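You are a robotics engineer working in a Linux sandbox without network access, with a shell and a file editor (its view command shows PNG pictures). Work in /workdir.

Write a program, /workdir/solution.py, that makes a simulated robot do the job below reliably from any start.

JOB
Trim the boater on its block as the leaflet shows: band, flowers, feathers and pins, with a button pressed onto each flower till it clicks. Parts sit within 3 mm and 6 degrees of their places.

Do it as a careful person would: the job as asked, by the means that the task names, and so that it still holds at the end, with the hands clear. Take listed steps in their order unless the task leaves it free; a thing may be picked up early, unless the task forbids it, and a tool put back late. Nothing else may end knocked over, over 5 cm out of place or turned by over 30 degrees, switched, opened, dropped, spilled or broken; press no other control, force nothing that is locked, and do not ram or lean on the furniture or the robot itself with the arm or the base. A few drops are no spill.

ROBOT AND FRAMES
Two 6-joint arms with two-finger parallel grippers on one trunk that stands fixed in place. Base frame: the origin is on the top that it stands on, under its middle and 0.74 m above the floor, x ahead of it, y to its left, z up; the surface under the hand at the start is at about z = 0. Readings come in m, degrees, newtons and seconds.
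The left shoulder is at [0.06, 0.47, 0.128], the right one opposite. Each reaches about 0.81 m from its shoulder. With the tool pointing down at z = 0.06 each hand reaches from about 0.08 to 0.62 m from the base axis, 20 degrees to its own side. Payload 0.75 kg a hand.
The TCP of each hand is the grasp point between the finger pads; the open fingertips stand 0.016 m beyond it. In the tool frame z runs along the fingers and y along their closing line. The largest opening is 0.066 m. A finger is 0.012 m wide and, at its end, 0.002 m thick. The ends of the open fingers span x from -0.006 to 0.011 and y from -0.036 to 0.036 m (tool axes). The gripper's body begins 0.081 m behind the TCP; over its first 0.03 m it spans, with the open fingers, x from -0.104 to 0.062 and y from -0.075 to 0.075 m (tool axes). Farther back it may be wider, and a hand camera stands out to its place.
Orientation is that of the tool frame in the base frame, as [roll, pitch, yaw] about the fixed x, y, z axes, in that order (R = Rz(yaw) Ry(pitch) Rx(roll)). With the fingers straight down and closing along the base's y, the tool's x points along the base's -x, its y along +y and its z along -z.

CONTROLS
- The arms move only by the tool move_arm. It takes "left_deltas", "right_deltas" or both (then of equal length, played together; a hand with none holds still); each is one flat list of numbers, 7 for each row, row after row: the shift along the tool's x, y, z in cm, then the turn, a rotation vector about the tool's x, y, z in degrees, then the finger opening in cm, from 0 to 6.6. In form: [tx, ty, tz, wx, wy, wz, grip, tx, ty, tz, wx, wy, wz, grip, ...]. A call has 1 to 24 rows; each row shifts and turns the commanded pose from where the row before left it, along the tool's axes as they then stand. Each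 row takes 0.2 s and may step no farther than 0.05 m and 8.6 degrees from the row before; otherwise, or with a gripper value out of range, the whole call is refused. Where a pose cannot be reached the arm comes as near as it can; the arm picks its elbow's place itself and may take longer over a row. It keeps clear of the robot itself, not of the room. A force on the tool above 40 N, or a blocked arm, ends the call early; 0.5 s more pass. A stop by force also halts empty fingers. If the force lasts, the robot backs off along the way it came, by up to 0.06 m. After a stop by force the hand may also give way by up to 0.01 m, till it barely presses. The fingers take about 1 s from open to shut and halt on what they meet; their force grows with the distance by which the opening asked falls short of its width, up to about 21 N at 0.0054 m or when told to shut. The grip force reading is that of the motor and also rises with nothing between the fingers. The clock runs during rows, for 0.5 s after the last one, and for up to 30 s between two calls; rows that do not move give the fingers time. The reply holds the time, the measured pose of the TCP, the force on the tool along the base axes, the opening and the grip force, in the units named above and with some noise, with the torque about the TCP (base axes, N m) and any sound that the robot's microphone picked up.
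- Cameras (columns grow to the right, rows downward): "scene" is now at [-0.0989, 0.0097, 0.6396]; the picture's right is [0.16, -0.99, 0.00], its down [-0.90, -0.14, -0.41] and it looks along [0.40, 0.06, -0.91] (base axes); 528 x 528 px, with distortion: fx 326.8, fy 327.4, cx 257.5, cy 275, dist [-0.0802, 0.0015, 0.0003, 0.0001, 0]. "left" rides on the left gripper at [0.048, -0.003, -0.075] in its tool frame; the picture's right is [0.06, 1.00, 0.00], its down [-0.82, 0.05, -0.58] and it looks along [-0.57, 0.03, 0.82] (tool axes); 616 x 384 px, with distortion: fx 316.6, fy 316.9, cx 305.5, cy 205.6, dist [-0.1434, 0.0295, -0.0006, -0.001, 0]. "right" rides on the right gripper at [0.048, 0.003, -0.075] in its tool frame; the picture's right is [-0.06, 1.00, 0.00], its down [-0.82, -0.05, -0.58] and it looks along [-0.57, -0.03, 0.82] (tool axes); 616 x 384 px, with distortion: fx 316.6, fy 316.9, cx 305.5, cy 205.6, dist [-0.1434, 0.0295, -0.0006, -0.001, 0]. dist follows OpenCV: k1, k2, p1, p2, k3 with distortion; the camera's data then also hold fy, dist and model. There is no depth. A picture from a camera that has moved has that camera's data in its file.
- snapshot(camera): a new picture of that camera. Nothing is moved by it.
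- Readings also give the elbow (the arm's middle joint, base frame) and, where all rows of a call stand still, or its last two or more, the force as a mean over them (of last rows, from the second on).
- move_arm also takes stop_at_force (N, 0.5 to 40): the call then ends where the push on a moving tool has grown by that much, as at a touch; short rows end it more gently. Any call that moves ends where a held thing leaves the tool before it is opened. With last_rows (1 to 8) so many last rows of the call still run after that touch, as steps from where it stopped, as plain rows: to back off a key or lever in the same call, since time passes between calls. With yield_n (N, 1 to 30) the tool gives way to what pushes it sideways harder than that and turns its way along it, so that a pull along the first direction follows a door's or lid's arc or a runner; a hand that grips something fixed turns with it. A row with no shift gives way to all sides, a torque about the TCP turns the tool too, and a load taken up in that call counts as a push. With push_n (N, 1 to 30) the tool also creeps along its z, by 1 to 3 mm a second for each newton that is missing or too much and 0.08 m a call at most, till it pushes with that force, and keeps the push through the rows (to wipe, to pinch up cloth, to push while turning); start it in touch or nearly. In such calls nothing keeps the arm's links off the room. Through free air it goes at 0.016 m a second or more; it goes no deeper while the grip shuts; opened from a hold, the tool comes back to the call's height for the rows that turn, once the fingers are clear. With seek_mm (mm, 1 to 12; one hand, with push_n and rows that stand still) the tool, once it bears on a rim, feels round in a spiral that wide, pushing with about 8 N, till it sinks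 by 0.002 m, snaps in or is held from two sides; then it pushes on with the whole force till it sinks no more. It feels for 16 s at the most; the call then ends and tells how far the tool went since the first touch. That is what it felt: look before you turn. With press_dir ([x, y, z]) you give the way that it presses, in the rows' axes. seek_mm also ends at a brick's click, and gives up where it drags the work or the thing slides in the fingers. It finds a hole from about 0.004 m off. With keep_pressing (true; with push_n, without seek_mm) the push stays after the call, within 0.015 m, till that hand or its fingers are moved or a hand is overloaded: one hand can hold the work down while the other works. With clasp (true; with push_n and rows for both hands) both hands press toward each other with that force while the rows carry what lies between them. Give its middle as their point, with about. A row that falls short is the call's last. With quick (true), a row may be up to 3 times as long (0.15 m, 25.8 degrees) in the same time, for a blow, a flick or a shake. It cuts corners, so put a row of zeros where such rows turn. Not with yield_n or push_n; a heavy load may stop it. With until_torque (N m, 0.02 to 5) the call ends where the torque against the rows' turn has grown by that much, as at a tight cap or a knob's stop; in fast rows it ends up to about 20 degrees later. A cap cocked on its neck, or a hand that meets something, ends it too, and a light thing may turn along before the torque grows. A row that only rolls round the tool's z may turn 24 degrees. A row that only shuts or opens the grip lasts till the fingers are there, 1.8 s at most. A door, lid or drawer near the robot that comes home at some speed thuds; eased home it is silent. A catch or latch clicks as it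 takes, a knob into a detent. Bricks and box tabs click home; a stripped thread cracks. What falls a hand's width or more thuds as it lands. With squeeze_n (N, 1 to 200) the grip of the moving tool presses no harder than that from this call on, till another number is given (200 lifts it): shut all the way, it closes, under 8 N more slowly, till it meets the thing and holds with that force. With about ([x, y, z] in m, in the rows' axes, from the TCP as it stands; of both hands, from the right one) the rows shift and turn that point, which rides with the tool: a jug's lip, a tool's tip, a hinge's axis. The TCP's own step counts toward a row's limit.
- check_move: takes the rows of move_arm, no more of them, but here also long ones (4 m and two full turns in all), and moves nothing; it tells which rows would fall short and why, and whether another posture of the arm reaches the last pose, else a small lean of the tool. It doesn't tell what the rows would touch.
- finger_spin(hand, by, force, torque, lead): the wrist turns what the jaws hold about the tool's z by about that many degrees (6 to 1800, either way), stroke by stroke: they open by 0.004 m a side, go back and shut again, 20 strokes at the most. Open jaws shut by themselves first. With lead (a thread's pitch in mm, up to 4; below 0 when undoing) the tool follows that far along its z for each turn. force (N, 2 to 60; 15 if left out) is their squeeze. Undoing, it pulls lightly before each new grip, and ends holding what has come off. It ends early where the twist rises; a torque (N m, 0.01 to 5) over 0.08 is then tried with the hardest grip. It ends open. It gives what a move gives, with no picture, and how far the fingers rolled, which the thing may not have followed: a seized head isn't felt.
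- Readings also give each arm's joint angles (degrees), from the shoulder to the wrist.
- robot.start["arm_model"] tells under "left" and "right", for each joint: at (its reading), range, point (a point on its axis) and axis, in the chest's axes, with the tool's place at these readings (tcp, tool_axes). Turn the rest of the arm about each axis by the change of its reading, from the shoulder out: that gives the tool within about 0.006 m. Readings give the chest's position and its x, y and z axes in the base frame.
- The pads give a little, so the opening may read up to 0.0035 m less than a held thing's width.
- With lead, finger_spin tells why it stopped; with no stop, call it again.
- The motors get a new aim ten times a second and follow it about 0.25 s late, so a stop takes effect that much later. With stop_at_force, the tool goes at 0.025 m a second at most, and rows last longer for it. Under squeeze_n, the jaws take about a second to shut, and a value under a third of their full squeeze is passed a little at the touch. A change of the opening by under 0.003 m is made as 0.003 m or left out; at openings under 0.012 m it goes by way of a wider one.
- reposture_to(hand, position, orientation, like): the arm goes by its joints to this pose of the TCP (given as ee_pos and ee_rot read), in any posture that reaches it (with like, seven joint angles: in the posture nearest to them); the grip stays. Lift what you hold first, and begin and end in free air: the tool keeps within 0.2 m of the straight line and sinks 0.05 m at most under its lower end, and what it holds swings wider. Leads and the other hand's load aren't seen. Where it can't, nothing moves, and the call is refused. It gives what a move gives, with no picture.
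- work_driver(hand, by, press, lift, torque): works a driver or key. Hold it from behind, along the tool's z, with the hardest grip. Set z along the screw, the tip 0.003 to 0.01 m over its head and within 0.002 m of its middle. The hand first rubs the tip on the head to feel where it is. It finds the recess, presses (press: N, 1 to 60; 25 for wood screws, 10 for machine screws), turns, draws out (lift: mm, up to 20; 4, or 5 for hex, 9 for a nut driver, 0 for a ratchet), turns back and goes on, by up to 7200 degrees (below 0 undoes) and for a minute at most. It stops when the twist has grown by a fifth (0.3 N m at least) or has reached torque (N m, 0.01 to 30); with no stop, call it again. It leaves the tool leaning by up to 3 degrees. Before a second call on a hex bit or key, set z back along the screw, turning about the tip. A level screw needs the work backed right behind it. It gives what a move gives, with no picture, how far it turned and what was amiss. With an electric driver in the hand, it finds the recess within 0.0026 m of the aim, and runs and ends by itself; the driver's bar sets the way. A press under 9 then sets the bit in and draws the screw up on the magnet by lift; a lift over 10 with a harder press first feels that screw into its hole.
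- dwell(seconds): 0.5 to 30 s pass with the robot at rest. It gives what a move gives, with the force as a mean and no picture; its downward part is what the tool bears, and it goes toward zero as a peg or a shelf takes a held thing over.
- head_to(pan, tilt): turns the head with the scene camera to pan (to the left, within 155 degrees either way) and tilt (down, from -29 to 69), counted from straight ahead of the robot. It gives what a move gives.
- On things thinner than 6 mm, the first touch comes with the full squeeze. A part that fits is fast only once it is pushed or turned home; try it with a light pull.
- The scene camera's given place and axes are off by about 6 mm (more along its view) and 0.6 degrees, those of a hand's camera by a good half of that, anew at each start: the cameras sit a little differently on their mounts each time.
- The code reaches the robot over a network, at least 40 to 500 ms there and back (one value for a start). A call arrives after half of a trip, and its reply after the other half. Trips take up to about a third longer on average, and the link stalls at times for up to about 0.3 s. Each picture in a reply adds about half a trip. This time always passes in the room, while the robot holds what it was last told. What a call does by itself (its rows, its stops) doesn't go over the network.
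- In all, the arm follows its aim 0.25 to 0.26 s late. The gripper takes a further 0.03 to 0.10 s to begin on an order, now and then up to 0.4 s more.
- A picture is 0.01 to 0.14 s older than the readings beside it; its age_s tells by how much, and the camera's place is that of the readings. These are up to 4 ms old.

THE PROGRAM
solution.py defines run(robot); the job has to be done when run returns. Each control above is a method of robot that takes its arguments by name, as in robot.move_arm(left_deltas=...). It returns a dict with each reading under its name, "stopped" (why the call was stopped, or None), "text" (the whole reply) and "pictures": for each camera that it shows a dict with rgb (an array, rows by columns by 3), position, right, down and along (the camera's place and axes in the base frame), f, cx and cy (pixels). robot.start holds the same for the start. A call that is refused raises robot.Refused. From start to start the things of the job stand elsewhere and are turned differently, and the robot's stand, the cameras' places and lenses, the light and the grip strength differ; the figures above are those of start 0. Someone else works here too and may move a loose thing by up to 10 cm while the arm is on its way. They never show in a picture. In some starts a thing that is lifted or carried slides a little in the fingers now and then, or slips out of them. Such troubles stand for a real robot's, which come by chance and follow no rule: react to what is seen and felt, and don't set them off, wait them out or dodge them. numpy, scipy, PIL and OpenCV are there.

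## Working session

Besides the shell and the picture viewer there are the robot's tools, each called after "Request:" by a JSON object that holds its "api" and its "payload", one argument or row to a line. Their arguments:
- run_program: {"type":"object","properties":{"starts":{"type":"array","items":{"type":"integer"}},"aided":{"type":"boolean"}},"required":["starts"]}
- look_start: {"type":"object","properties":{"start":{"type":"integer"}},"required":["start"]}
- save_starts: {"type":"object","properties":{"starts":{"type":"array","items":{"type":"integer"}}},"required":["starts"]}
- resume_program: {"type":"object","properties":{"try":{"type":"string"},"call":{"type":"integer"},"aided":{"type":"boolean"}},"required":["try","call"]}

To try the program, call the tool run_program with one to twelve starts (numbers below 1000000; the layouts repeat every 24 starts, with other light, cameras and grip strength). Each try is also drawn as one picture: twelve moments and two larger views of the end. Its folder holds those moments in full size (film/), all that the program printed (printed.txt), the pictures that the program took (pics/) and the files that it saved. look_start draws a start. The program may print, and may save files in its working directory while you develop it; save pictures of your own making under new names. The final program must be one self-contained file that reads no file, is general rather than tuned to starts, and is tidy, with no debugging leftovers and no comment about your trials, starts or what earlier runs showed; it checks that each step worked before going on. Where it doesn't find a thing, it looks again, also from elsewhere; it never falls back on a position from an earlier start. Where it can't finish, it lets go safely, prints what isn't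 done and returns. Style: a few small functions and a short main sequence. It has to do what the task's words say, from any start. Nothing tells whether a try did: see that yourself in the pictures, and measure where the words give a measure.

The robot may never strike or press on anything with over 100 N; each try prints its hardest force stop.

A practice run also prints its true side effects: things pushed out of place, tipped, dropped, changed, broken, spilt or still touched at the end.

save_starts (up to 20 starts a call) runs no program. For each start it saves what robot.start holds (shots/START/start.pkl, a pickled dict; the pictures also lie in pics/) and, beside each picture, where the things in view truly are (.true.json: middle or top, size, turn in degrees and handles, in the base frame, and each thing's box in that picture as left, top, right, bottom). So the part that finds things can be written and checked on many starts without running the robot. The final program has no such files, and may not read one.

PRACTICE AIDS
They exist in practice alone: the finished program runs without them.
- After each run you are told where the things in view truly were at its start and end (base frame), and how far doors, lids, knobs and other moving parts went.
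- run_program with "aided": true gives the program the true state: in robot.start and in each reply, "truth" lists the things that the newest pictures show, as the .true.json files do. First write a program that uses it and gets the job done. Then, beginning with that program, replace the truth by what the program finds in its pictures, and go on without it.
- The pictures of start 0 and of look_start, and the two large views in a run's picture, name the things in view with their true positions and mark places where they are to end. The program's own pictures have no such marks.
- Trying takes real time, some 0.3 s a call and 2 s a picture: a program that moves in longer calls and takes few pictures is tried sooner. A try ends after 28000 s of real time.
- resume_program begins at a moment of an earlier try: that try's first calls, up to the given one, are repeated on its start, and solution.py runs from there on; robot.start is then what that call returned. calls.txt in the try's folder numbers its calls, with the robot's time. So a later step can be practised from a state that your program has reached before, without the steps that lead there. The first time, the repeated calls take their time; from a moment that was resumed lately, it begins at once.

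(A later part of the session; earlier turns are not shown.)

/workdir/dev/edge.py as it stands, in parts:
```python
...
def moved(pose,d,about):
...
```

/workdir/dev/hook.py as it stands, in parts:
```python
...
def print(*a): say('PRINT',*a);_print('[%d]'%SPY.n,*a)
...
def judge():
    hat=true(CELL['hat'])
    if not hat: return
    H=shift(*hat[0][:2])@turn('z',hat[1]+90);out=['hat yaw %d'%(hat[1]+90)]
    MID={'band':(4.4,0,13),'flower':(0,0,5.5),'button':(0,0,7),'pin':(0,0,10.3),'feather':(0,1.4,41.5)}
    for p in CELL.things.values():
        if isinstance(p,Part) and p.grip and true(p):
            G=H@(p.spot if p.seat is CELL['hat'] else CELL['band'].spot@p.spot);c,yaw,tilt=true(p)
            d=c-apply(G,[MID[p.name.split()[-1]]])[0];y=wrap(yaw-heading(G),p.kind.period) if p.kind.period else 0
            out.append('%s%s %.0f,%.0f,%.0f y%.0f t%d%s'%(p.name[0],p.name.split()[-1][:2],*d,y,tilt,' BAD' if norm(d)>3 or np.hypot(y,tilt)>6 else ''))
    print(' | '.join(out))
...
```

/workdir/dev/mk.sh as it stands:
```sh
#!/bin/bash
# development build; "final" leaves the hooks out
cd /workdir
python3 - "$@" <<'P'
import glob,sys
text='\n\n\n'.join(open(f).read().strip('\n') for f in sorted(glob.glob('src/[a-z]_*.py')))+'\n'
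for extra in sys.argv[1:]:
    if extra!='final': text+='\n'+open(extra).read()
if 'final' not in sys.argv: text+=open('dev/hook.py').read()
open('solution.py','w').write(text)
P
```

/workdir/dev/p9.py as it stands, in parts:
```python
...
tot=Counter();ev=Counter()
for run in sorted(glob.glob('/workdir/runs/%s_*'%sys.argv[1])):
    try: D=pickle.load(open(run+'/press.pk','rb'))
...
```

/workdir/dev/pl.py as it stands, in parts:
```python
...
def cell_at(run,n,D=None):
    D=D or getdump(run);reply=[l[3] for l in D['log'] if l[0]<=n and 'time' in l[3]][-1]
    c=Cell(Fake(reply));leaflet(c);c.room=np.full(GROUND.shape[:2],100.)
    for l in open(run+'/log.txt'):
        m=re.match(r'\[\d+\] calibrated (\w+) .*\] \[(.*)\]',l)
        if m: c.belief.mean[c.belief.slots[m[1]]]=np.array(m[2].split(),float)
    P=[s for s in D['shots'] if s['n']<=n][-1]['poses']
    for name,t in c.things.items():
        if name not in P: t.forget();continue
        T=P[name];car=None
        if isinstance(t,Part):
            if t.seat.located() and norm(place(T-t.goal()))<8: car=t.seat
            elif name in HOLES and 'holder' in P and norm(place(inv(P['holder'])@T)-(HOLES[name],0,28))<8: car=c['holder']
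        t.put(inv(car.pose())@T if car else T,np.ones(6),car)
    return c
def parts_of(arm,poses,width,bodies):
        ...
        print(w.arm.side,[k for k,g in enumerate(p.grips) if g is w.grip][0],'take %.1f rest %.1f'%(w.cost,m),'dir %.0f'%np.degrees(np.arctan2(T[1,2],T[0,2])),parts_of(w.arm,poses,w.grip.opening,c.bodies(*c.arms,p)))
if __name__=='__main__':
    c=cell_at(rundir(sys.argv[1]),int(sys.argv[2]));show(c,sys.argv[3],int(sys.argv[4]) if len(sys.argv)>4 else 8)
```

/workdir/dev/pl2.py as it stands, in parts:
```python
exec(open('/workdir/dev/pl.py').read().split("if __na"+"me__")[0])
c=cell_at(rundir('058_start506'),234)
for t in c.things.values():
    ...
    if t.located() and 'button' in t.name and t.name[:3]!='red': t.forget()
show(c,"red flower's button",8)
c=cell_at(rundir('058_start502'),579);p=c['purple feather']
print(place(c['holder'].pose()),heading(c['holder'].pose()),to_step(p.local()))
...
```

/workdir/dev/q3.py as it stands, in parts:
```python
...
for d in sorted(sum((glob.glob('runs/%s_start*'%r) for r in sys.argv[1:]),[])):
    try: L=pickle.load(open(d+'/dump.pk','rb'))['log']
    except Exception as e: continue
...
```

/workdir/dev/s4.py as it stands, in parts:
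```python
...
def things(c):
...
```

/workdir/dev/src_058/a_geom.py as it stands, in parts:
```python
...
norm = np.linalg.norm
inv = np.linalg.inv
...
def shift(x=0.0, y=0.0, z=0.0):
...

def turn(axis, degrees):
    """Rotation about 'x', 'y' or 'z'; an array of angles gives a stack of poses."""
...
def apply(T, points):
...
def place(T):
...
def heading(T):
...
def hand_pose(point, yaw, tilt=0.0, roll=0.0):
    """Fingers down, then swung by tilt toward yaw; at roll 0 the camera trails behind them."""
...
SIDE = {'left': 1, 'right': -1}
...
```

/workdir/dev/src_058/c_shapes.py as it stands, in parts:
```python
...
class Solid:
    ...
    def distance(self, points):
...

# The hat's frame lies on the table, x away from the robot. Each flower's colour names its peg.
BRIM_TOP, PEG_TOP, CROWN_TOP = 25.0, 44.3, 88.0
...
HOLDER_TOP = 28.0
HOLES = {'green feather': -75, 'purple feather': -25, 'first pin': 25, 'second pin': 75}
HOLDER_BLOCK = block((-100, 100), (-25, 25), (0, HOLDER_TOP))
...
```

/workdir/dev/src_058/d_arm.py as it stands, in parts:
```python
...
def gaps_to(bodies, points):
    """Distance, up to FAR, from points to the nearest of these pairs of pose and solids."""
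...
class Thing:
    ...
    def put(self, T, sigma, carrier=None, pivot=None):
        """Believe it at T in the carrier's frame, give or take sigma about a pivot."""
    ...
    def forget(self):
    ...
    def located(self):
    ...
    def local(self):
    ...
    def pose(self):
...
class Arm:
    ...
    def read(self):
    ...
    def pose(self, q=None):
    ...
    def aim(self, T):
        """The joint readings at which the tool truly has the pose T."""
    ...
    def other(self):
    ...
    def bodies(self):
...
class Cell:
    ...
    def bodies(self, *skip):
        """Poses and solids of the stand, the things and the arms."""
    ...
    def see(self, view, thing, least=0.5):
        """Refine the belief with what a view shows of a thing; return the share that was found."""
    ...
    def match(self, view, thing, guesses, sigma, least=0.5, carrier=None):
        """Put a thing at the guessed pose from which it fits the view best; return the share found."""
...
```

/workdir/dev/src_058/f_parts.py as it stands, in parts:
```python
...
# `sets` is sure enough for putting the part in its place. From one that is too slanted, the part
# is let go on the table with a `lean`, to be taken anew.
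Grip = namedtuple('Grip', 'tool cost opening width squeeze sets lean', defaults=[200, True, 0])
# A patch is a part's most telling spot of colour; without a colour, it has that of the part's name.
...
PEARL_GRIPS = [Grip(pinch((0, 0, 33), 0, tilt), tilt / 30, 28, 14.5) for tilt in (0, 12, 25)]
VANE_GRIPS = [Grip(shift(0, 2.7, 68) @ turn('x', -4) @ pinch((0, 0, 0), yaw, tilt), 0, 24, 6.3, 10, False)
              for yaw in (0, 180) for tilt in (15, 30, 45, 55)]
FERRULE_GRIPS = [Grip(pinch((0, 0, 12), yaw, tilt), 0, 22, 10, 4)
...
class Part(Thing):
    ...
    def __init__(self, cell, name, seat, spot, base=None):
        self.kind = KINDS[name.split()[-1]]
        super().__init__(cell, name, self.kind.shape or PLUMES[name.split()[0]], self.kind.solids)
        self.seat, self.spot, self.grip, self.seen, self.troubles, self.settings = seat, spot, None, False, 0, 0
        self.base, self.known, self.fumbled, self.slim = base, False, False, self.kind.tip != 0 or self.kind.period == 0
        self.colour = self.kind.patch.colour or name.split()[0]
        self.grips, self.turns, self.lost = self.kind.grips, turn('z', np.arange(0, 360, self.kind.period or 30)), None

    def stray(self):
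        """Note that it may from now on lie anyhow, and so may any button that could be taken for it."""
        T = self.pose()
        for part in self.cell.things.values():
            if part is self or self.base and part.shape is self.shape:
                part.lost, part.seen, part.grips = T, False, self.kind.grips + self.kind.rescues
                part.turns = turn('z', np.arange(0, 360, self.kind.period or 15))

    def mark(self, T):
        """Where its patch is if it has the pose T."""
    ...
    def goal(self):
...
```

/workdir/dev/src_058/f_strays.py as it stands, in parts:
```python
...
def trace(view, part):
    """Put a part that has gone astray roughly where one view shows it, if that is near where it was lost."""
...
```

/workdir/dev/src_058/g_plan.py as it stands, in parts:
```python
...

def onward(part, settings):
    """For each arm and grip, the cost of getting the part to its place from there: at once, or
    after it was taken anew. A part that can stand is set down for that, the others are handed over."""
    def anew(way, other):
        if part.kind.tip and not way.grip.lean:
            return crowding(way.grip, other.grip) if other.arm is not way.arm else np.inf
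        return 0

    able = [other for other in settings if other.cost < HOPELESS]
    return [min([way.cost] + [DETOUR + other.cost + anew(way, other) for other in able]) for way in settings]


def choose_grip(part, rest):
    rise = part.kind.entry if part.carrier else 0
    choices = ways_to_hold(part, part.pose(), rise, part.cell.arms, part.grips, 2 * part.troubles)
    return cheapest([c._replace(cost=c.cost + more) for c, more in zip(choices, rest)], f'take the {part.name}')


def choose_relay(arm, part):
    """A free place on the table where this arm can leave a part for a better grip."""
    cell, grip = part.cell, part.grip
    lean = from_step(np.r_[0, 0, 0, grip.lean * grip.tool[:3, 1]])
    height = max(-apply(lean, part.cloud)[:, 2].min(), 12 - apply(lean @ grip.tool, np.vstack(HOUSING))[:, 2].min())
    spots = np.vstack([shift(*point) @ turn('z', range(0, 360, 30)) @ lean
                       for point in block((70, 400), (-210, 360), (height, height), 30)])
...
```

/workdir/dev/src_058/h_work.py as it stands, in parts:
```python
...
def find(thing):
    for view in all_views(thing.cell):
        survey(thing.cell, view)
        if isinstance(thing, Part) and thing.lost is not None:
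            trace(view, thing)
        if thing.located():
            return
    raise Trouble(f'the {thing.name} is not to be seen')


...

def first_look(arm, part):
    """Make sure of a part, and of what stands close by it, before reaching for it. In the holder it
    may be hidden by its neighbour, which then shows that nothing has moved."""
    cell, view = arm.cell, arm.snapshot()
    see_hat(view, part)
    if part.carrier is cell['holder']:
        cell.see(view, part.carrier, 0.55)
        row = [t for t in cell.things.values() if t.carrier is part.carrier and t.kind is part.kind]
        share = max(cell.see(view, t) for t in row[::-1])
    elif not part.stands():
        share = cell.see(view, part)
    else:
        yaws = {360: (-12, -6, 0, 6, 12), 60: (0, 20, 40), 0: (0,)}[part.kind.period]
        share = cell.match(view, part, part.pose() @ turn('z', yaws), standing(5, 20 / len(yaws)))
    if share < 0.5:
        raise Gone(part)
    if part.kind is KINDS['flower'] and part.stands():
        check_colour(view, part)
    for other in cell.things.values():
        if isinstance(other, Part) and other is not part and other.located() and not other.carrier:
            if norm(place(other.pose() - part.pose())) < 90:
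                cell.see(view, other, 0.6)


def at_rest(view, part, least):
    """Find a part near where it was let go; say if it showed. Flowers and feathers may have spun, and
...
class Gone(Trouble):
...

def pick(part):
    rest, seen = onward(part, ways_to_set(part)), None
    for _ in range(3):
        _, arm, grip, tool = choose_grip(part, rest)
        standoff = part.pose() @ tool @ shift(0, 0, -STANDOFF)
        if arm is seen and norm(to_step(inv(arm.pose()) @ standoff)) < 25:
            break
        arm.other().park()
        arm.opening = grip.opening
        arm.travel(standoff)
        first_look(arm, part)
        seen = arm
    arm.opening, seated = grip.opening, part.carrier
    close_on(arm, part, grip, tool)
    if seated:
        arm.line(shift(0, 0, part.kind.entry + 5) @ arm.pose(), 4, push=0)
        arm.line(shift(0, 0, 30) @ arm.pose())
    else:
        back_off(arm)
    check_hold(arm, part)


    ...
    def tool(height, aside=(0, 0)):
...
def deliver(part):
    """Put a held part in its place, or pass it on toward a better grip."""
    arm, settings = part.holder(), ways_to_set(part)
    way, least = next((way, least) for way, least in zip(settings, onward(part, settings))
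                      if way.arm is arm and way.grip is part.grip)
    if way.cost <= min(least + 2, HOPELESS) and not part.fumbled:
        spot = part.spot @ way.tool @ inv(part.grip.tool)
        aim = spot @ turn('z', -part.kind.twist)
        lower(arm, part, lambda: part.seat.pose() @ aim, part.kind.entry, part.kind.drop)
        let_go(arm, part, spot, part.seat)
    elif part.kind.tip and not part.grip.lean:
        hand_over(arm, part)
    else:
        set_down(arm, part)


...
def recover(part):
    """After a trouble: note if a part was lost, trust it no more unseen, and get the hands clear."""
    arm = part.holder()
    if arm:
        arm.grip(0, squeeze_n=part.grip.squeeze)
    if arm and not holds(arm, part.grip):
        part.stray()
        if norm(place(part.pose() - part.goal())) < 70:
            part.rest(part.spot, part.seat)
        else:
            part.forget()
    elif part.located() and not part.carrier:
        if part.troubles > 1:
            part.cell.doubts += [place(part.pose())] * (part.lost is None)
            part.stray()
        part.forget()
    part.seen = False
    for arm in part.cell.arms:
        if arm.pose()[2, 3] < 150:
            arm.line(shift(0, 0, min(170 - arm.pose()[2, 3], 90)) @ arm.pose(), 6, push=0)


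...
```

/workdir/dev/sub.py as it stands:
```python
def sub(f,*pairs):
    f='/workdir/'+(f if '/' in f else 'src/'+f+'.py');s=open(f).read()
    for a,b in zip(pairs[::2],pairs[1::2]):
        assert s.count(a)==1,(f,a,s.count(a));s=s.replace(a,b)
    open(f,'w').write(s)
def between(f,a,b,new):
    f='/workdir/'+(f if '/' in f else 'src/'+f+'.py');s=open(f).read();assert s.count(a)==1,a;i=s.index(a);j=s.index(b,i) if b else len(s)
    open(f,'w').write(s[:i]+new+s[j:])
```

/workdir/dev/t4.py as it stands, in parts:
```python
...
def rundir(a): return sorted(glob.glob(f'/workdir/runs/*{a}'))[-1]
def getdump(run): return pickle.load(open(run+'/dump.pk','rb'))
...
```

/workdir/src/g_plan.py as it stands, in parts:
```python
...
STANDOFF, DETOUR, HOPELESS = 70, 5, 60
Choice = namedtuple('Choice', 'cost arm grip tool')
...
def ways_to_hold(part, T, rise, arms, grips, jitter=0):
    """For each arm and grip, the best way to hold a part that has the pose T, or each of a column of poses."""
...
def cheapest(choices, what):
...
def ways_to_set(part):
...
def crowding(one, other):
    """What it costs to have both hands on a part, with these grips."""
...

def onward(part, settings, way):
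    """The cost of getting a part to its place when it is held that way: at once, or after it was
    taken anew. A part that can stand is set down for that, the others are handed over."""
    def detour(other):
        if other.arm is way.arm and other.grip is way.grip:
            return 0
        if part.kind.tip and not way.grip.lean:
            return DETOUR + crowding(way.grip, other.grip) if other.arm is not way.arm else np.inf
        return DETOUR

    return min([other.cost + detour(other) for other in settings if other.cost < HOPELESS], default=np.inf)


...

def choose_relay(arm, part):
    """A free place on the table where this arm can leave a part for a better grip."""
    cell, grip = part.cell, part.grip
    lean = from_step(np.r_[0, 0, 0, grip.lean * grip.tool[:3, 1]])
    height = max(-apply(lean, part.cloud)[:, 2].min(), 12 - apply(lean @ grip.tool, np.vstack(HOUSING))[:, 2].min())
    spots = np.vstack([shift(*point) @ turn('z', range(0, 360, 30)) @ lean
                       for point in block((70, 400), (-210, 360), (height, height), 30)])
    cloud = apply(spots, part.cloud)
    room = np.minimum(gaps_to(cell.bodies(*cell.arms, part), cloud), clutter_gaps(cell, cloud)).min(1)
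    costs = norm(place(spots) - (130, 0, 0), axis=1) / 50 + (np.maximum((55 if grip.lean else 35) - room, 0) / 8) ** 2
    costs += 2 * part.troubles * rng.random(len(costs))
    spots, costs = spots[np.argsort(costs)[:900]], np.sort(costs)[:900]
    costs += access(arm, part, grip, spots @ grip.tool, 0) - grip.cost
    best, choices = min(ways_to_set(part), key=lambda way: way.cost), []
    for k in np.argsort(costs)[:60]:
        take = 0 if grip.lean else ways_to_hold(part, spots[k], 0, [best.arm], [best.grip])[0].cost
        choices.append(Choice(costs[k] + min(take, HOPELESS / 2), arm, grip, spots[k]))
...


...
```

```bash
cd /workdir && python3 - <<'P'
exec(open('dev/sub.py').read())
between('g_plan','def onward','def choose_relay','''def onward(part, settings):
    """For each arm and grip, the cost of getting the part to its place from there: at once, or
    after it was taken anew. A part that can stand is set down for that, the others are handed over."""
    def anew(way, other):
        if part.kind.tip and not way.grip.lean:
            return crowding(way.grip, other.grip) if other.arm is not way.arm else np.inf
        return 0

    able = [other for other in settings if other.cost < HOPELESS]
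    return [way._replace(cost=min([way.cost] + [DETOUR + other.cost + anew(way, other) for other in able]))
            for way in settings]


def choose_grip(part, rest):
    """The best way to take a part, with what the rest of its way will cost."""
    rise, choices = part.kind.entry if part.carrier else 0, []
    for more, arm, grip, _ in rest:
        for swivel in grip.swivels if rise else (0,):
            way, = ways_to_hold(part, part.pose() @ turn('z', swivel), rise, [arm], [grip], 2 * part.troubles)
            choices.append(Choice(way.cost + more + abs(swivel) / 4, arm, grip, turn('z', swivel) @ way.tool))
    return cheapest(choices, f'take the {part.name}')


''')
sub('h_work',"if way.cost <= min(least + 2, HOPELESS) and not part.fumbled:","if way.cost <= min(best.cost + 2, HOPELESS) and not part.fumbled:",
"""    way, least = next((way, least) for way, least in zip(settings, onward(part, settings))
                      if way.arm is arm and way.grip is part.grip)""",
"""    way, best = next((way, best) for way, best in zip(settings, onward(part, settings))
                     if way.arm is arm and way.grip is part.grip)""")
sub('f_parts',
"""# is let go on the table with a `lean`, to be taken anew.
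Grip = namedtuple('Grip', 'tool cost opening width squeeze sets lean', defaults=[200, True, 0])""",
"""# is let go on the table with a `lean`, to be taken anew. Pads that close on a flat side turn a part
# in its hole, so where room is short they may come askew by one of the `swivels`.
Grip = namedtuple('Grip', 'tool cost opening width squeeze sets lean swivels', defaults=[200, True, 0, (0,)])""",
"""0, 24, 6.3, 10, False)
              for yaw in (0, 180) for tilt in (15, 30, 45, 55)]""",
"""0, 24, 6.3, 10, False,
                   swivels=range(-36, 37, 12)) for yaw in (0, 180) for tilt in (15, 30, 45, 55)]""",
"""        self.grips, self.turns, self.lost = self.kind.grips, turn('z', np.arange(0, 360, self.kind.period or 30)), None
""","""        self.grips, self.turns, self.lost = self.kind.grips, turn('z', np.arange(0, 360, self.kind.period or 15)), None
""",
"""                part.turns = turn('z', np.arange(0, 360, self.kind.period or 15))
""","")
P
cat > dev/pl3.py <<'P'
exec(open('/workdir/dev/pl.py').read().split("if __na"+"me__")[0])
def one(c,name):
    p=c[name];t=time.process_time()
    try: w=choose_grip(p,onward(p,ways_to_set(p)))
    except Trouble: return 'NO WAY'
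    T=p.pose()@w.tool;rise=p.kind.entry if p.carrier else 0
    poses=np.array([T@shift(0,0,-k) for k in (0,2,4,6,8,12,30,70)]+[shift(0,0,k)@T for k in (rise/2,rise+30) if rise])
    return '%s %d %.1f sw %.0f dir %.0f %s cpu %.1f'%(w.arm.side,[k for k,g in enumerate(p.grips) if g is w.grip][0],w.cost,heading(w.tool@inv(w.grip.tool)),np.degrees(np.arctan2(T[1,2],T[0,2])),parts_of(w.arm,poses,w.grip.opening,c.bodies(*c.arms,p)),time.process_time()-t)
if __name__=='__main__':
  c=cell_at(rundir('058_start506'),234);c["red flower's button"].put(c["yellow flower's button"].pose(),np.ones(6));c["yellow flower's button"].forget();print(one(c,"red flower's button"))
  print(one(cell_at(rundir('058_start502'),579),'purple feather'))
  for run in sorted(glob.glob('/workdir/runs/%s_*'%sys.argv[1]))[:int(sys.argv[2])]:
    D=getdump(run);seen=set()
    for l in open(run+'/log.txt'):
        m=re.match(r'\[(\d+)\] GRIP (.*) (left|right) (\d+) (.*)',l)
        if m and m[2] not in seen:
            seen.add(m[2]);c=cell_at(run,int(m[1]),D)
            if c[m[2]].located(): print(run[-3:],m[2].replace("flower's ",''),m[3],m[4],m[5],'->',one(c,m[2]))
P
export OMP_NUM_THREADS=1; python3 dev/pl3.py 058 4 | sed -E 's/\(scaled (.*) at .*\)/(\1)/'
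```

```text
right 4 13.5 sw 15 dir 15 margin 38 hand 2.9 (2.9) arm 25 cpu 2.3
left 3 13.4 sw 12 dir -88 margin 45 hand 8.2 (2.6) arm 25 cpu 0.4
500 band left 2 2.5 -> left 2 2.5 sw 0 dir -141 margin 24 hand 16.0 (5.8) arm 25 cpu 0.2
500 red flower right 5 9.0 -> right 5 9.0 sw -120 dir -117 margin 26 hand 9.4 (6.6) arm 25 cpu 0.2
500 yellow flower right 0 3.6 -> right 0 3.6 sw 60 dir -12 margin 34 hand 9.5 (9.5) arm 25 cpu 0.3
500 pink flower left 0 3.3 -> left 0 3.3 sw -120 dir -43 margin 41 hand 9.5 (9.5) arm 25 cpu 0.3
500 blue flower right 0 3.0 -> right 0 3.2 sw 60 dir -115 margin 40 hand 9.5 (9.5) arm 25 cpu 0.3
500 red button left 0 4.6 -> left 1 4.6 sw -90 dir -90 margin 29 hand 9.3 (6.6) arm 25 cpu 1.4
500 yellow button right 0 5.1 -> right 0 4.3 sw 45 dir -7 margin 37 hand 9.5 (9.5) arm 25 cpu 1.0
500 pink button right 1 6.2 -> right 0 5.9 sw -90 dir -11 margin 27 hand 3.1 (3.1) arm 25 cpu 1.2
500 blue button right 0 3.1 -> right 0 3.3 sw 0 dir -40 margin 40 hand 9.4 (9.4) arm 25 cpu 0.9
500 first pin left 0 1.0 -> left 0 0.9 sw 180 dir -87 margin 45 hand 19.2 (6.1) arm 25 cpu 0.3
500 second pin left 0 0.9 -> left 0 0.9 sw 180 dir 33 margin 43 hand 17.9 (5.6) arm 25 cpu 0.3
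500 green feather left 3 12.5 -> left 3 10.2 sw 0 dir -93 margin 33 hand 12.7 (3.9) arm 25 cpu 0.3
500 purple feather left 3 8.9 -> left 3 10.4 sw 0 dir -94 margin 38 hand 8.1 (2.5) arm 25 cpu 0.3
501 band left 2 2.8 -> left 2 2.8 sw 0 dir 61 margin 28 hand 16.0 (10.7) arm 25 cpu 0.1
501 red flower left 1 4.4 -> left 1 4.4 sw -120 dir -89 margin 15 hand 9.4 (9.4) arm 25 cpu 0.2
501 yellow flower right 0 4.0 -> right 0 4.1 sw -120 dir 0 margin 36 hand 8.3 (6.5) arm 25 cpu 0.2
501 pink flower left 0 2.4 -> left 0 2.4 sw -60 dir -53 margin 28 hand 9.5 (9.5) arm 25 cpu 0.2
501 blue flower right 0 3.4 -> right 0 3.5 sw 60 dir 158 margin 35 hand 9.5 (9.5) arm 25 cpu 0.2
501 red button right 0 8.6 -> right 0 9.0 sw 75 dir 14 margin 32 hand 9.5 (9.5) arm 25 cpu 0.7
501 yellow button right 0 5.8 -> right 0 4.2 sw 60 dir 163 margin 37 hand 9.5 (9.5) arm 25 cpu 0.9
501 pink button right 0 4.7 -> right 0 3.7 sw 30 dir 102 margin 40 hand 9.5 (8.3) arm 25 cpu 1.0
501 blue button left 1 4.7 -> left 1 5.1 sw -45 dir -45 margin 26 hand 9.4 (9.2) arm 25 cpu 1.0
501 first pin left 0 0.8 -> left 0 0.7 sw 30 dir -72 margin 48 hand 11.1 (4.8) arm 25 cpu 0.3
501 second pin left 0 0.6 -> left 0 0.6 sw 30 dir -56 margin 47 hand 27.0 (7.9) arm 25 cpu 0.3
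501 green feather left 3 9.4 -> left 3 9.4 sw 0 dir -86 margin 32 hand 29.2 (10.7) arm 25 cpu 0.3
501 purple feather left 2 8.5 -> left 2 8.5 sw -0 dir -86 margin 42 hand 58.9 (10.7) arm 25 cpu 0.3
502 band left 2 2.7 -> left 2 2.7 sw 0 dir -10 margin 36 hand 16.0 (10.7) arm 25 cpu 0.1
502 red flower left 0 2.8 -> left 0 2.8 sw 180 dir -142 margin 20 hand 9.5 (5.4) arm 25 cpu 0.2
502 yellow flower right 0 3.2 -> right 0 3.2 sw 120 dir 21 margin 42 hand 9.5 (7.6) arm 25 cpu 0.3
502 pink flower right 0 2.8 -> right 0 2.8 sw 0 dir -15 margin 24 hand 9.5 (9.5) arm 25 cpu 0.2
502 blue flower right 0 3.2 -> right 0 3.2 sw 0 dir 179 margin 34 hand 9.5 (9.5) arm 25 cpu 0.2
502 red button right 0 4.7 -> right 0 5.0 sw 60 dir -125 margin 36 hand 6.4 (5.5) arm 25 cpu 1.2
502 yellow button right 0 4.7 -> right 0 3.4 sw -15 dir 32 margin 32 hand 9.5 (9.5) arm 25 cpu 1.4
502 pink button right 0 3.8 -> right 0 3.4 sw 0 dir -161 margin 35 hand 9.5 (9.5) arm 25 cpu 1.5
502 blue button right 0 3.6 -> right 0 3.5 sw -60 dir -90 margin 38 hand 6.7 (5.8) arm 25 cpu 1.6
502 first pin left 0 0.9 -> left 0 0.8 sw 180 dir 85 margin 46 hand 16.3 (5.1) arm 25 cpu 0.6
502 second pin left 0 1.0 -> left 0 0.8 sw 180 dir -149 margin 40 hand 17.2 (5.4) arm 25 cpu 0.6
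502 green feather left 7 13.9 -> left 3 11.7 sw 0 dir -93 margin 37 hand 8.1 (2.5) arm 25 cpu 0.4
503 band left 2 2.5 -> left 2 2.5 sw 0 dir -178 margin 25 hand 16.0 (5.7) arm 25 cpu 0.2
503 red flower right 0 3.8 -> right 0 3.8 sw 60 dir 173 margin 35 hand 9.5 (9.5) arm 25 cpu 0.3
503 yellow flower right 0 2.7 -> right 0 2.7 sw 120 dir -17 margin 40 hand 9.5 (9.5) arm 25 cpu 0.3
503 pink flower right 0 2.7 -> right 0 2.7 sw 60 dir -62 margin 39 hand 9.5 (9.5) arm 25 cpu 0.3
503 blue flower right 0 2.5 -> right 0 2.4 sw 180 dir 111 margin 34 hand 9.5 (9.5) arm 25 cpu 0.3
503 red button right 0 4.1 -> right 0 4.3 sw 60 dir 42 margin 44 hand 9.5 (8.7) arm 25 cpu 1.7
503 yellow button right 0 3.7 -> right 0 3.7 sw 45 dir -159 margin 21 hand 9.5 (5.8) arm 25 cpu 1.6
503 pink button right 0 3.4 -> right 0 3.6 sw -90 dir 46 margin 29 hand 9.5 (7.9) arm 25 cpu 1.8
503 blue button right 0 5.1 -> right 0 3.8 sw -15 dir -71 margin 27 hand 9.5 (4.1) arm 23 cpu 1.5
503 first pin left 0 0.9 -> left 0 0.9 sw 180 dir -92 margin 41 hand 14.6 (4.5) arm 25 cpu 0.6
503 second pin left 0 1.3 -> left 0 1.1 sw 180 dir 163 margin 36 hand 14.0 (4.3) arm 25 cpu 0.6
503 green feather left 3 10.5 -> left 3 9.9 sw 0 dir -91 margin 39 hand 15.7 (4.9) arm 25 cpu 0.5
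503 purple feather left 3 9.0 -> left 2 8.6 sw -0 dir -90 margin 49 hand 14.6 (4.5) arm 25 cpu 0.5
```

```bash
cd /workdir && python3 - <<'P'
exec(open('dev/sub.py').read())
sub('h_work',
"""        if isinstance(thing, Part) and thing.lost is not None:
            trace(view, thing)
""",
"""        if isinstance(thing, Part) and thing.lost is not None and (0 < thing.troubles < 5 or not thing.located()):
            trace(view, thing)
""",
"""            if norm(place(other.pose() - part.pose())) < 90:
                cell.see(view, other, 0.6)
""",
"""            if norm(place(other.pose() - part.pose())) < 90:
                cell.see(view, other, 0.6)
            if other.shape is part.shape and norm(place(other.pose() - part.pose())) < 15.5:
                other.forget()
""",
'''    """Make sure of a part, and of what stands close by it, before reaching for it. In the holder it
    may be hidden by its neighbour, which then shows that nothing has moved."""''',
'''    """Make sure of a part, and of what stands close by it, before reaching for it; it may have been
    counted twice. In the holder it may be hidden by its neighbour, which then shows that nothing has moved."""''',
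"""            part.cell.doubts += [place(part.pose())] * (part.lost is None)
""",
"""            part.cell.doubts += [part.mark(part.pose())] * (part.lost is None or part.troubles > 3)
""")
P
cat > dev/pl4.py <<'P'
exec(open('/workdir/dev/pl3.py').read().split("if __na"+"me__")[0])
runs=[r for r in sorted(glob.glob('/workdir/runs/0[3-5]*_start*')) if os.path.exists(r+'/dump.pk') and os.path.exists(r+'/log.txt')]
last={r.split('start')[1]:r for r in runs};runs=sorted(last.values())[int(sys.argv[1])::2]
def cost(c,p):
    try: return choose_grip(p,onward(p,ways_to_set(p))).cost
    except Trouble: return 99
for run in runs:
    try:
        D=getdump(run);n=[int(l[1:].split(']')[0]) for l in open(run+'/log.txt') if '] survey' in l]
        n=[s['n'] for s in D['shots'] if s['n']>min(k for k in n if k>12)][0];c=cell_at(run,n,D)
    except Exception as e: print(run[-12:],'skip',type(e).__name__);continue
    for a in c.arms: a.q=a.aim(hand_pose((200,490*SIDE[a.side],260),0))
    out=[]
    for p in [t for t in c.things.values() if isinstance(t,Part)]:
        if p.located():
            if 'feather' in p.name and p.carrier:
                T=p.local();cs=[]
                for ax,a in (('x',0),('x',-7),('x',5),('y',6),('y',-6)):
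                    p.put(T@turn(ax,a),np.ones(6),p.carrier);cs.append(cost(c,p))
                out.append('%s%s %.0f/%.0f'%(p.name[0],'fe',cs[0],max(cs)))
            else:
                k=cost(c,p)
                if k>11: out.append('%s%s %.0f'%(p.name[0],p.name.split()[-1][:2],k))
        else: out.append(p.name[0]+p.name.split()[-1][:2]+'?')
        p.put(p.spot,np.ones(6),p.seat)
    st=[]
    for p in [t for t in c.things.values() if isinstance(t,Part) and t.kind.rights]:
        keep={t:(t.local(),t.carrier) for t in c.things.values() if isinstance(t,Part) and (t.base is p or t.carrier is p)}
        k=min(w.cost for w in ways_to_hold(p,np.array([[p.goal()],[p.goal()]]),1,c.arms,p.kind.rights));st.append('%.0f'%k)
    print(run[-12:],*out,'| straighten',*st,flush=True)
P
export OMP_NUM_THREADS=1; (timeout 560 python3 dev/pl4.py 0 > /tmp/a0.txt 2>&1 & timeout 560 python3 dev/pl4.py 1 > /tmp/a1.txt 2>&1; wait); cat /tmp/a0.txt /tmp/a1.txt | cut -c1-110
```

```text
030_start100 skip KeyError
030_start110 skip KeyError
030_start114 skip KeyError
030_start116 skip KeyError
031_start113 skip KeyError
031_start118 skip KeyError
031_start120 skip KeyError
031_start122 skip KeyError
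032_start124 skip KeyError
032_start126 skip KeyError
032_start128 skip KeyError
032_start130 skip KeyError
/032_start58 skip KeyError
033_start201 skip KeyError
033_start203 skip KeyError
033_start205 skip KeyError
033_start207 skip KeyError
033_start209 skip KeyError
035_start211 skip KeyError
035_start213 skip KeyError
035_start215 skip KeyError
035_start217 skip KeyError
037_start133 ybu 11 bbu? gfe 10/10 pfe 8/9 | straighten 2 3 3 3 4 1 1
037_start135 gfe 10/11 pfe 9/11 | straighten 2 3 3 3 4 1 1
037_start137 gfe 10/10 pfe 9/10 | straighten 2 3 3 3 4 1 1
037_start140 gfe 10/13 pfe 9/12 | straighten 2 3 3 3 4 1 1
039_start139 gfe 13/15 pfe 11/14 | straighten 2 3 3 3 4 1 1
040_start221 fpi? spi? gfe? pfe? | straighten 2 3 3 3 4 1 1
040_start223 gfe 10/10 pfe 8/9 | straighten 2 3 3 3 4 1 1
040_start225 gfe 10/10 pfe 8/9 | straighten 2 3 3 3 3 1 1
040_start227 gfe 10/13 pfe 9/12 | straighten 2 3 3 3 4 1 1
042_start301 gfe 10/10 pfe 8/9 | straighten 2 3 3 3 4 1 1
042_start303 gfe 10/13 pfe 9/11 | straighten 2 3 3 3 4 1 1
042_start305 gfe 10/10 pfe 8/10 | straighten 2 3 3 3 4 1 1
042_start308 gfe 10/13 pfe 9/12 | straighten 2 3 3 3 4 1 1
045_start307 skip ValueError
052_start312 gfe 10/10 pfe 9/9 | straighten 2 3 3 3 4 1 1
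052_start314 ybu 14 gfe 10/11 pfe 8/11 | straighten 2 3 3 3 4 1 1
052_start316 gfe 12/15 pfe 12/15 | straighten 2 3 2 3 4 1 1
052_start318 gfe 11/14 pfe 12/13 | straighten 2 3 3 3 4 1 1
053_start320 gfe 13/15 pfe 12/15 | straighten 2 3 3 3 4 1 1
053_start323 gfe 10/13 pfe 9/12 | straighten 2 3 3 3 4 1 1
053_start325 gfe 10/10 pfe 8/9 | straighten 2 3 3 3 4 1 1
053_start366 gfe 12/15 pfe 11/13 | straighten 2 3 3 3 4 1 1
055_start322 rbu 14 gfe 13/16 pfe 11/14 | straighten 2 3 3 3 4 1 1
055_start342 fpi? spi? gfe? pfe? | straighten 2 3 3 3 4 1 1
056_start402 gfe 13/15 pfe 11/14 | straighten 2 3 3 3 4 1 1
056_start404 gfe 10/13 pfe 9/12 | straighten 2 3 3 3 4 1 1
057_start400 gfe 10/13 pfe 9/11 | straighten 2 3 3 3 4 1 1
057_start407 gfe 10/13 pfe 9/12 | straighten 2 3 3 3 4 1 1
058_start501 gfe 10/10 pfe 8/9 | straighten 2 3 3 3 4 1 1
058_start503 gfe 10/13 pfe 9/12 | straighten 2 3 3 3 4 1 1
058_start505 gfe 10/13 pfe 9/12 | straighten 2 3 3 3 4 1 1
058_start507 gfe 10/13 pfe 11/13 | straighten 2 3 3 3 4 1 1
030_start108 skip KeyError
030_start112 skip KeyError
030_start115 skip KeyError
031_start111 skip KeyError
031_start117 skip KeyError
031_start119 skip KeyError
031_start121 skip KeyError
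032_start123 skip KeyError
032_start125 skip KeyError
032_start127 skip KeyError
032_start129 skip KeyError
032_start131 skip KeyError
033_start200 skip KeyError
033_start202 skip KeyError
033_start204 skip KeyError
033_start206 skip KeyError
033_start208 skip KeyError
035_start210 skip KeyError
035_start212 skip KeyError
035_start214 skip KeyError
035_start216 skip KeyError
037_start132 pbu 12 bbu? gfe 10/13 pfe 8/11 | straighten 2 3 3 3 4 1 1
037_start134 gfe 10/10 pfe 8/9 | straighten 2 3 3 3 4 1 1
037_start136 pbu 17 gfe 10/13 pfe 9/11 | straighten 2 3 3 3 4 1 1
037_start138 gfe 13/16 pfe 11/14 | straighten 2 3 3 3 4 1 1
037_start141 gfe 10/10 pfe 8/9 | straighten 2 3 3 3 4 1 1
040_start220 gfe 11/15 pfe 12/15 | straighten 2 3 2 3 4 1 1
040_start222 fpi? spi? gfe? pfe? | straighten 2 3 3 3 4 1 1
040_start224 gfe 13/16 pfe 12/14 | straighten 2 3 3 3 4 1 1
040_start226 gfe 13/15 pfe 11/14 | straighten 2 3 3 3 4 1 1
042_start300 bbu 13 gfe 10/13 pfe 8/11 | straighten 2 3 3 3 4 1 1
042_start302 gfe 10/10 pfe 8/9 | straighten 2 3 3 3 4 1 1
042_start304 gfe 10/13 pfe 9/12 | straighten 2 3 3 3 4 1 1
042_start306 fpi? spi? gfe? pfe? | straighten 2 3 3 3 4 1 1
042_start309 gfe 10/10 pfe 8/9 | straighten 2 3 3 3 4 1 1
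052_start310 gfe 13/15 pfe 11/13 | straighten 2 3 3 3 4 1 1
052_start313 gfe 10/13 pfe 9/12 | straighten 2 3 3 3 4 1 1
052_start315 gfe 13/15 pfe 12/14 | straighten 2 3 3 3 4 1 1
052_start317 gfe 10/11 pfe 8/11 | straighten 2 3 3 3 4 1 1
052_start319 gfe 10/10 pfe 8/9 | straighten 2 3 3 3 4 1 1
053_start321 gfe 10/10 pfe 8/9 | straighten 2 3 3 3 3 1 1
053_start324 bbu 12 gfe 10/13 pfe 8/11 | straighten 2 3 3 3 4 1 1
053_start327 gfe 10/13 pfe 9/12 | straighten 2 3 3 3 4 1 1
055_start311 pbu 15 gfe 10/13 pfe 9/12 | straighten 2 3 3 3 4 1 1
055_start326 gfe 10/10 pfe 8/9 | straighten 2 3 3 3 4 1 1
056_start401 gfe 10/10 pfe 8/10 | straighten 2 3 3 3 4 1 1
056_start403 gfe 13/16 pfe 11/14 | straighten 2 3 3 3 4 1 1
056_start405 gfe 10/10 pfe 9/9 | straighten 2 3 3 3 4 1 1
057_start406 gfe 13/15 pfe 11/14 | straighten 2 3 3 3 4 1 1
058_start500 gfe 10/13 pfe 9/12 | straighten 2 3 3 3 4 1 1
058_start502 gfe 12/14 pfe 11/13 | straighten 2 3 3 3 4 1 1
058_start504 gfe 10/10 pfe 8/9 | straighten 2 3 3 3 4 1 1
058_start506 rbu 99 ybu 12 gfe 10/13 pfe 9/12 | straighten 2 3 3 3 4 1 1
```

```bash
cd /workdir && python3 - <<'P'
exec(open('dev/sub.py').read())
sub('h_work',
"""            if other.shape is part.shape and norm(place(other.pose() - part.pose())) < 15.5:
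                other.forget()
""","",
'''    """Make sure of a part, and of what stands close by it, before reaching for it; it may have been
    counted twice. In the holder it may be hidden by its neighbour, which then shows that nothing has moved."""''',
'''    """Make sure of a part, and of what stands close by it, before reaching for it. In the holder it
    may be hidden by its neighbour, which then shows that nothing has moved."""''',
"""    for other in cell.things.values():
        if isinstance(other, Part) and other is not part and other.located() and not other.carrier:
            if norm(place(other.pose() - part.pose())) < 90:
                cell.see(view, other, 0.6)
""","""    for other in neighbours(part, 90):
        cell.see(view, other, 0.6)
""",
"""def first_look(arm, part):""",'''def neighbours(part, distance):
    """The other loose parts within that distance."""
    return [t for t in part.cell.things.values() if isinstance(t, Part) and t is not part and t.located()
            and not t.carrier and norm(place(t.pose() - part.pose())) < distance]


def first_look(arm, part):''',
"""    for _ in range(3):
        _, arm, grip, tool = choose_grip(part, rest)
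""","""    for _ in range(3):
        for double in neighbours(part, 15.5) if part.base else ():
            double.forget()
        _, arm, grip, tool = choose_grip(part, rest)
""",
"""def pick(part):
""",'''def pick(part):
    """Take a part up. A button that overlaps another one has been counted twice."""
''')
P
cat > dev/pl5.py <<'P'
exec(open('/workdir/dev/pl3.py').read().split("if __na"+"me__")[0])
# the planner's cost for a loose part anywhere on the table, and for a moved holder
run=rundir(sys.argv[1]);D=getdump(run);c=cell_at(run,22,D)
for a in c.arms: a.q=a.aim(hand_pose((200,490*SIDE[a.side],260),0))
def cost(c,p,rest):
    try: return choose_grip(p,rest).cost
    except Trouble: return 99
for p in c.things.values():
    if isinstance(p,Part) and not p.carrier: p.forget()
c['band'].put(c['band'].spot,np.ones(6),c['hat'])
p=c[sys.argv[2]];rest=onward(p,ways_to_set(p));ys=range(-560,561,40)
print('    '+''.join('%4d'%y for y in ys))
for x in range(460,-41,-40):
    row=''
    for y in ys:
        p.put(shift(x,y)@turn('z',17),np.ones(6));cl=apply(p.pose(),p.cloud)
        row+='   #' if gaps_to(c.bodies(*c.arms,p),cl).min()<0 else '%4d'%cost(c,p,rest)
    print('%4d'%x+row,flush=True)
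P
export OMP_NUM_THREADS=1; (timeout 560 python3 dev/pl5.py 058_start502 "red flower" > /tmp/a0.txt 2>&1 & timeout 560 python3 dev/pl5.py 058_start500 "red flower's button" > /tmp/a1.txt 2>&1; wait); cat /tmp/a0.txt /tmp/a1.txt
```

```text
    -560-520-480-440-400-360-320-280-240-200-160-120 -80 -40   0  40  80 120 160 200 240 280 320 360 400 440 480 520 560
 460   #   #   #  22   #   #   #   #   #   #   #   #   #   #   #   #   #   #   #   #   #   #   #   #   #  28  11   5   3
 420   #   4   4   3   3   3   3   3   4   4   4   6   #   #   #   #   #   #   #   #   #   #   #   #   #  18   5   3   2
 380   3   3   3   3   3   3   3   3   3   3   3   #   #   #   #   #   #   3   #   #   #   #   #   #   5   3   3   2   2
 340   3   3   3   3   3   3   3   3   3   3   #   #   #   #   #   #   #   3   #   #   #   #   #   #   3   2   2   2   2
 300   3   3   3   3   3   3   3   3   3   3   #   #   #   #   #   #   #   #   3   3   3   3   3   3   2   2   2   2   2
 260   3   3   3   3   3   3   3   3   3   3   #   #   #   #   #   #   #  12   3   3   3   2   2   2   2   2   2   2   2
 220   3   6   6   6   5   3   3   3   3   3   8   #   #   #   #   #   #   3   3   3   3   3   2   3   5   5   5   5   3
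 180   7  11   #   #   9   6   3   3   3   3   3   9   #   #   #   #   3   3   3   3   3   3   3   5   7   #   #   7   7
 140   #   #   #   #   #  10   6   3   3   3   3   3   3   3   7   3   3   3   3   3   3   3   5   7   #   #   #   #   #
 100   #   #   #   #   #   #   6   3   3   3   3   3   3   3   5   3   3   3   3   3   3   3   7   #   #   #   #   #   #
  60   #   #   #   #   #   #   9   3   3   3   3   3   5  10   #   7   5   3   3   3   3   3   7   #   #   #   #   #   #
  20   #   #   #   #   #   #   8   3   3   3   3   3   7   #   #   #   8   3   3   3   3   3   6   #   #   #   #   #   #
 -20   #   #   #   #   #  10   6   3   3   3   3   3   7   #   #   #   6   3   3   3   3   3   6   7   #   #   #   #   #
    -560-520-480-440-400-360-320-280-240-200-160-120 -80 -40   0  40  80 120 160 200 240 280 320 360 400 440 480 520 560
 460   6   6   6   6   6   6   6   6   6   6   6   6  20  99   #   #  17   4   4   8  25  26  27  29  13   4   3   1   0
 420   5   5   5   5   5   5   5   5   5   5   6   6   #   #   #   #   #  17   1   #   #   #   #   #   #   1   0   0   0
 380   5   5   5   5   5   5   5   5   5   5   6   6   #   #   #   #   #   #   2   1   1   2   2   2   2   1   0   0   0
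 340   5   5   5   5   5   5   5   5   5   5   5  14   #   #   #   #   #   #   5   0   0   0   1   1   0   0   0   0   0
 300   5   5   5   5   5   5   5   5   5   5   5  11   #   #   #   #   #   #   1   0   0   0   0   0   0   0   0   0   0
 260   5   5   5   5   5   5   5   5   5   5   6   6   #   #   #   #   #  20   1   0   0   0   0   0   0   0   0   0   0
 220   6   6   6   6   6   5   5   5   5   6   6   2   3  11   #   #   6   1   1   1   0   0   0   0   2   3   3   3   1
 180   6   6  11   8   6   6   6   5   6   6   6   2   1   1   1   1   1   1   1   1   1   0   1   3   5   6   9   5   4
 140  10   #   #   #   #   6   6   6   6   6   4   2   1   1   1   1   1   1   1   1   1   1   3   5   #   #   #   #   9
 100   #   #   #   #   #  20   6   6   6   6   4   2   1   1   2   1   1   1   1   1   1   1   3  19   #   #   #   #   #
  60   #   #   #   #   #   #   6   6   6   6   6   2   2   5   5   5   2   1   1   1   1   1   4   #   #   #   #   #   #
  20   #   #   #   #   #  21   6   6   6   6   6   6   6   #   #   #   4   1   1   1   1   1   3  21   #   #   #   #   #
 -20  11   #   #   #   #   6   6   6   6   6   6   6   6   #   #   #   4   1   1   1   1   1   3   5   #   #   #   #  10
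```

```bash
cd /workdir && dev/mk.sh && python3 -c "import solution"
```

```text
(no output)
```

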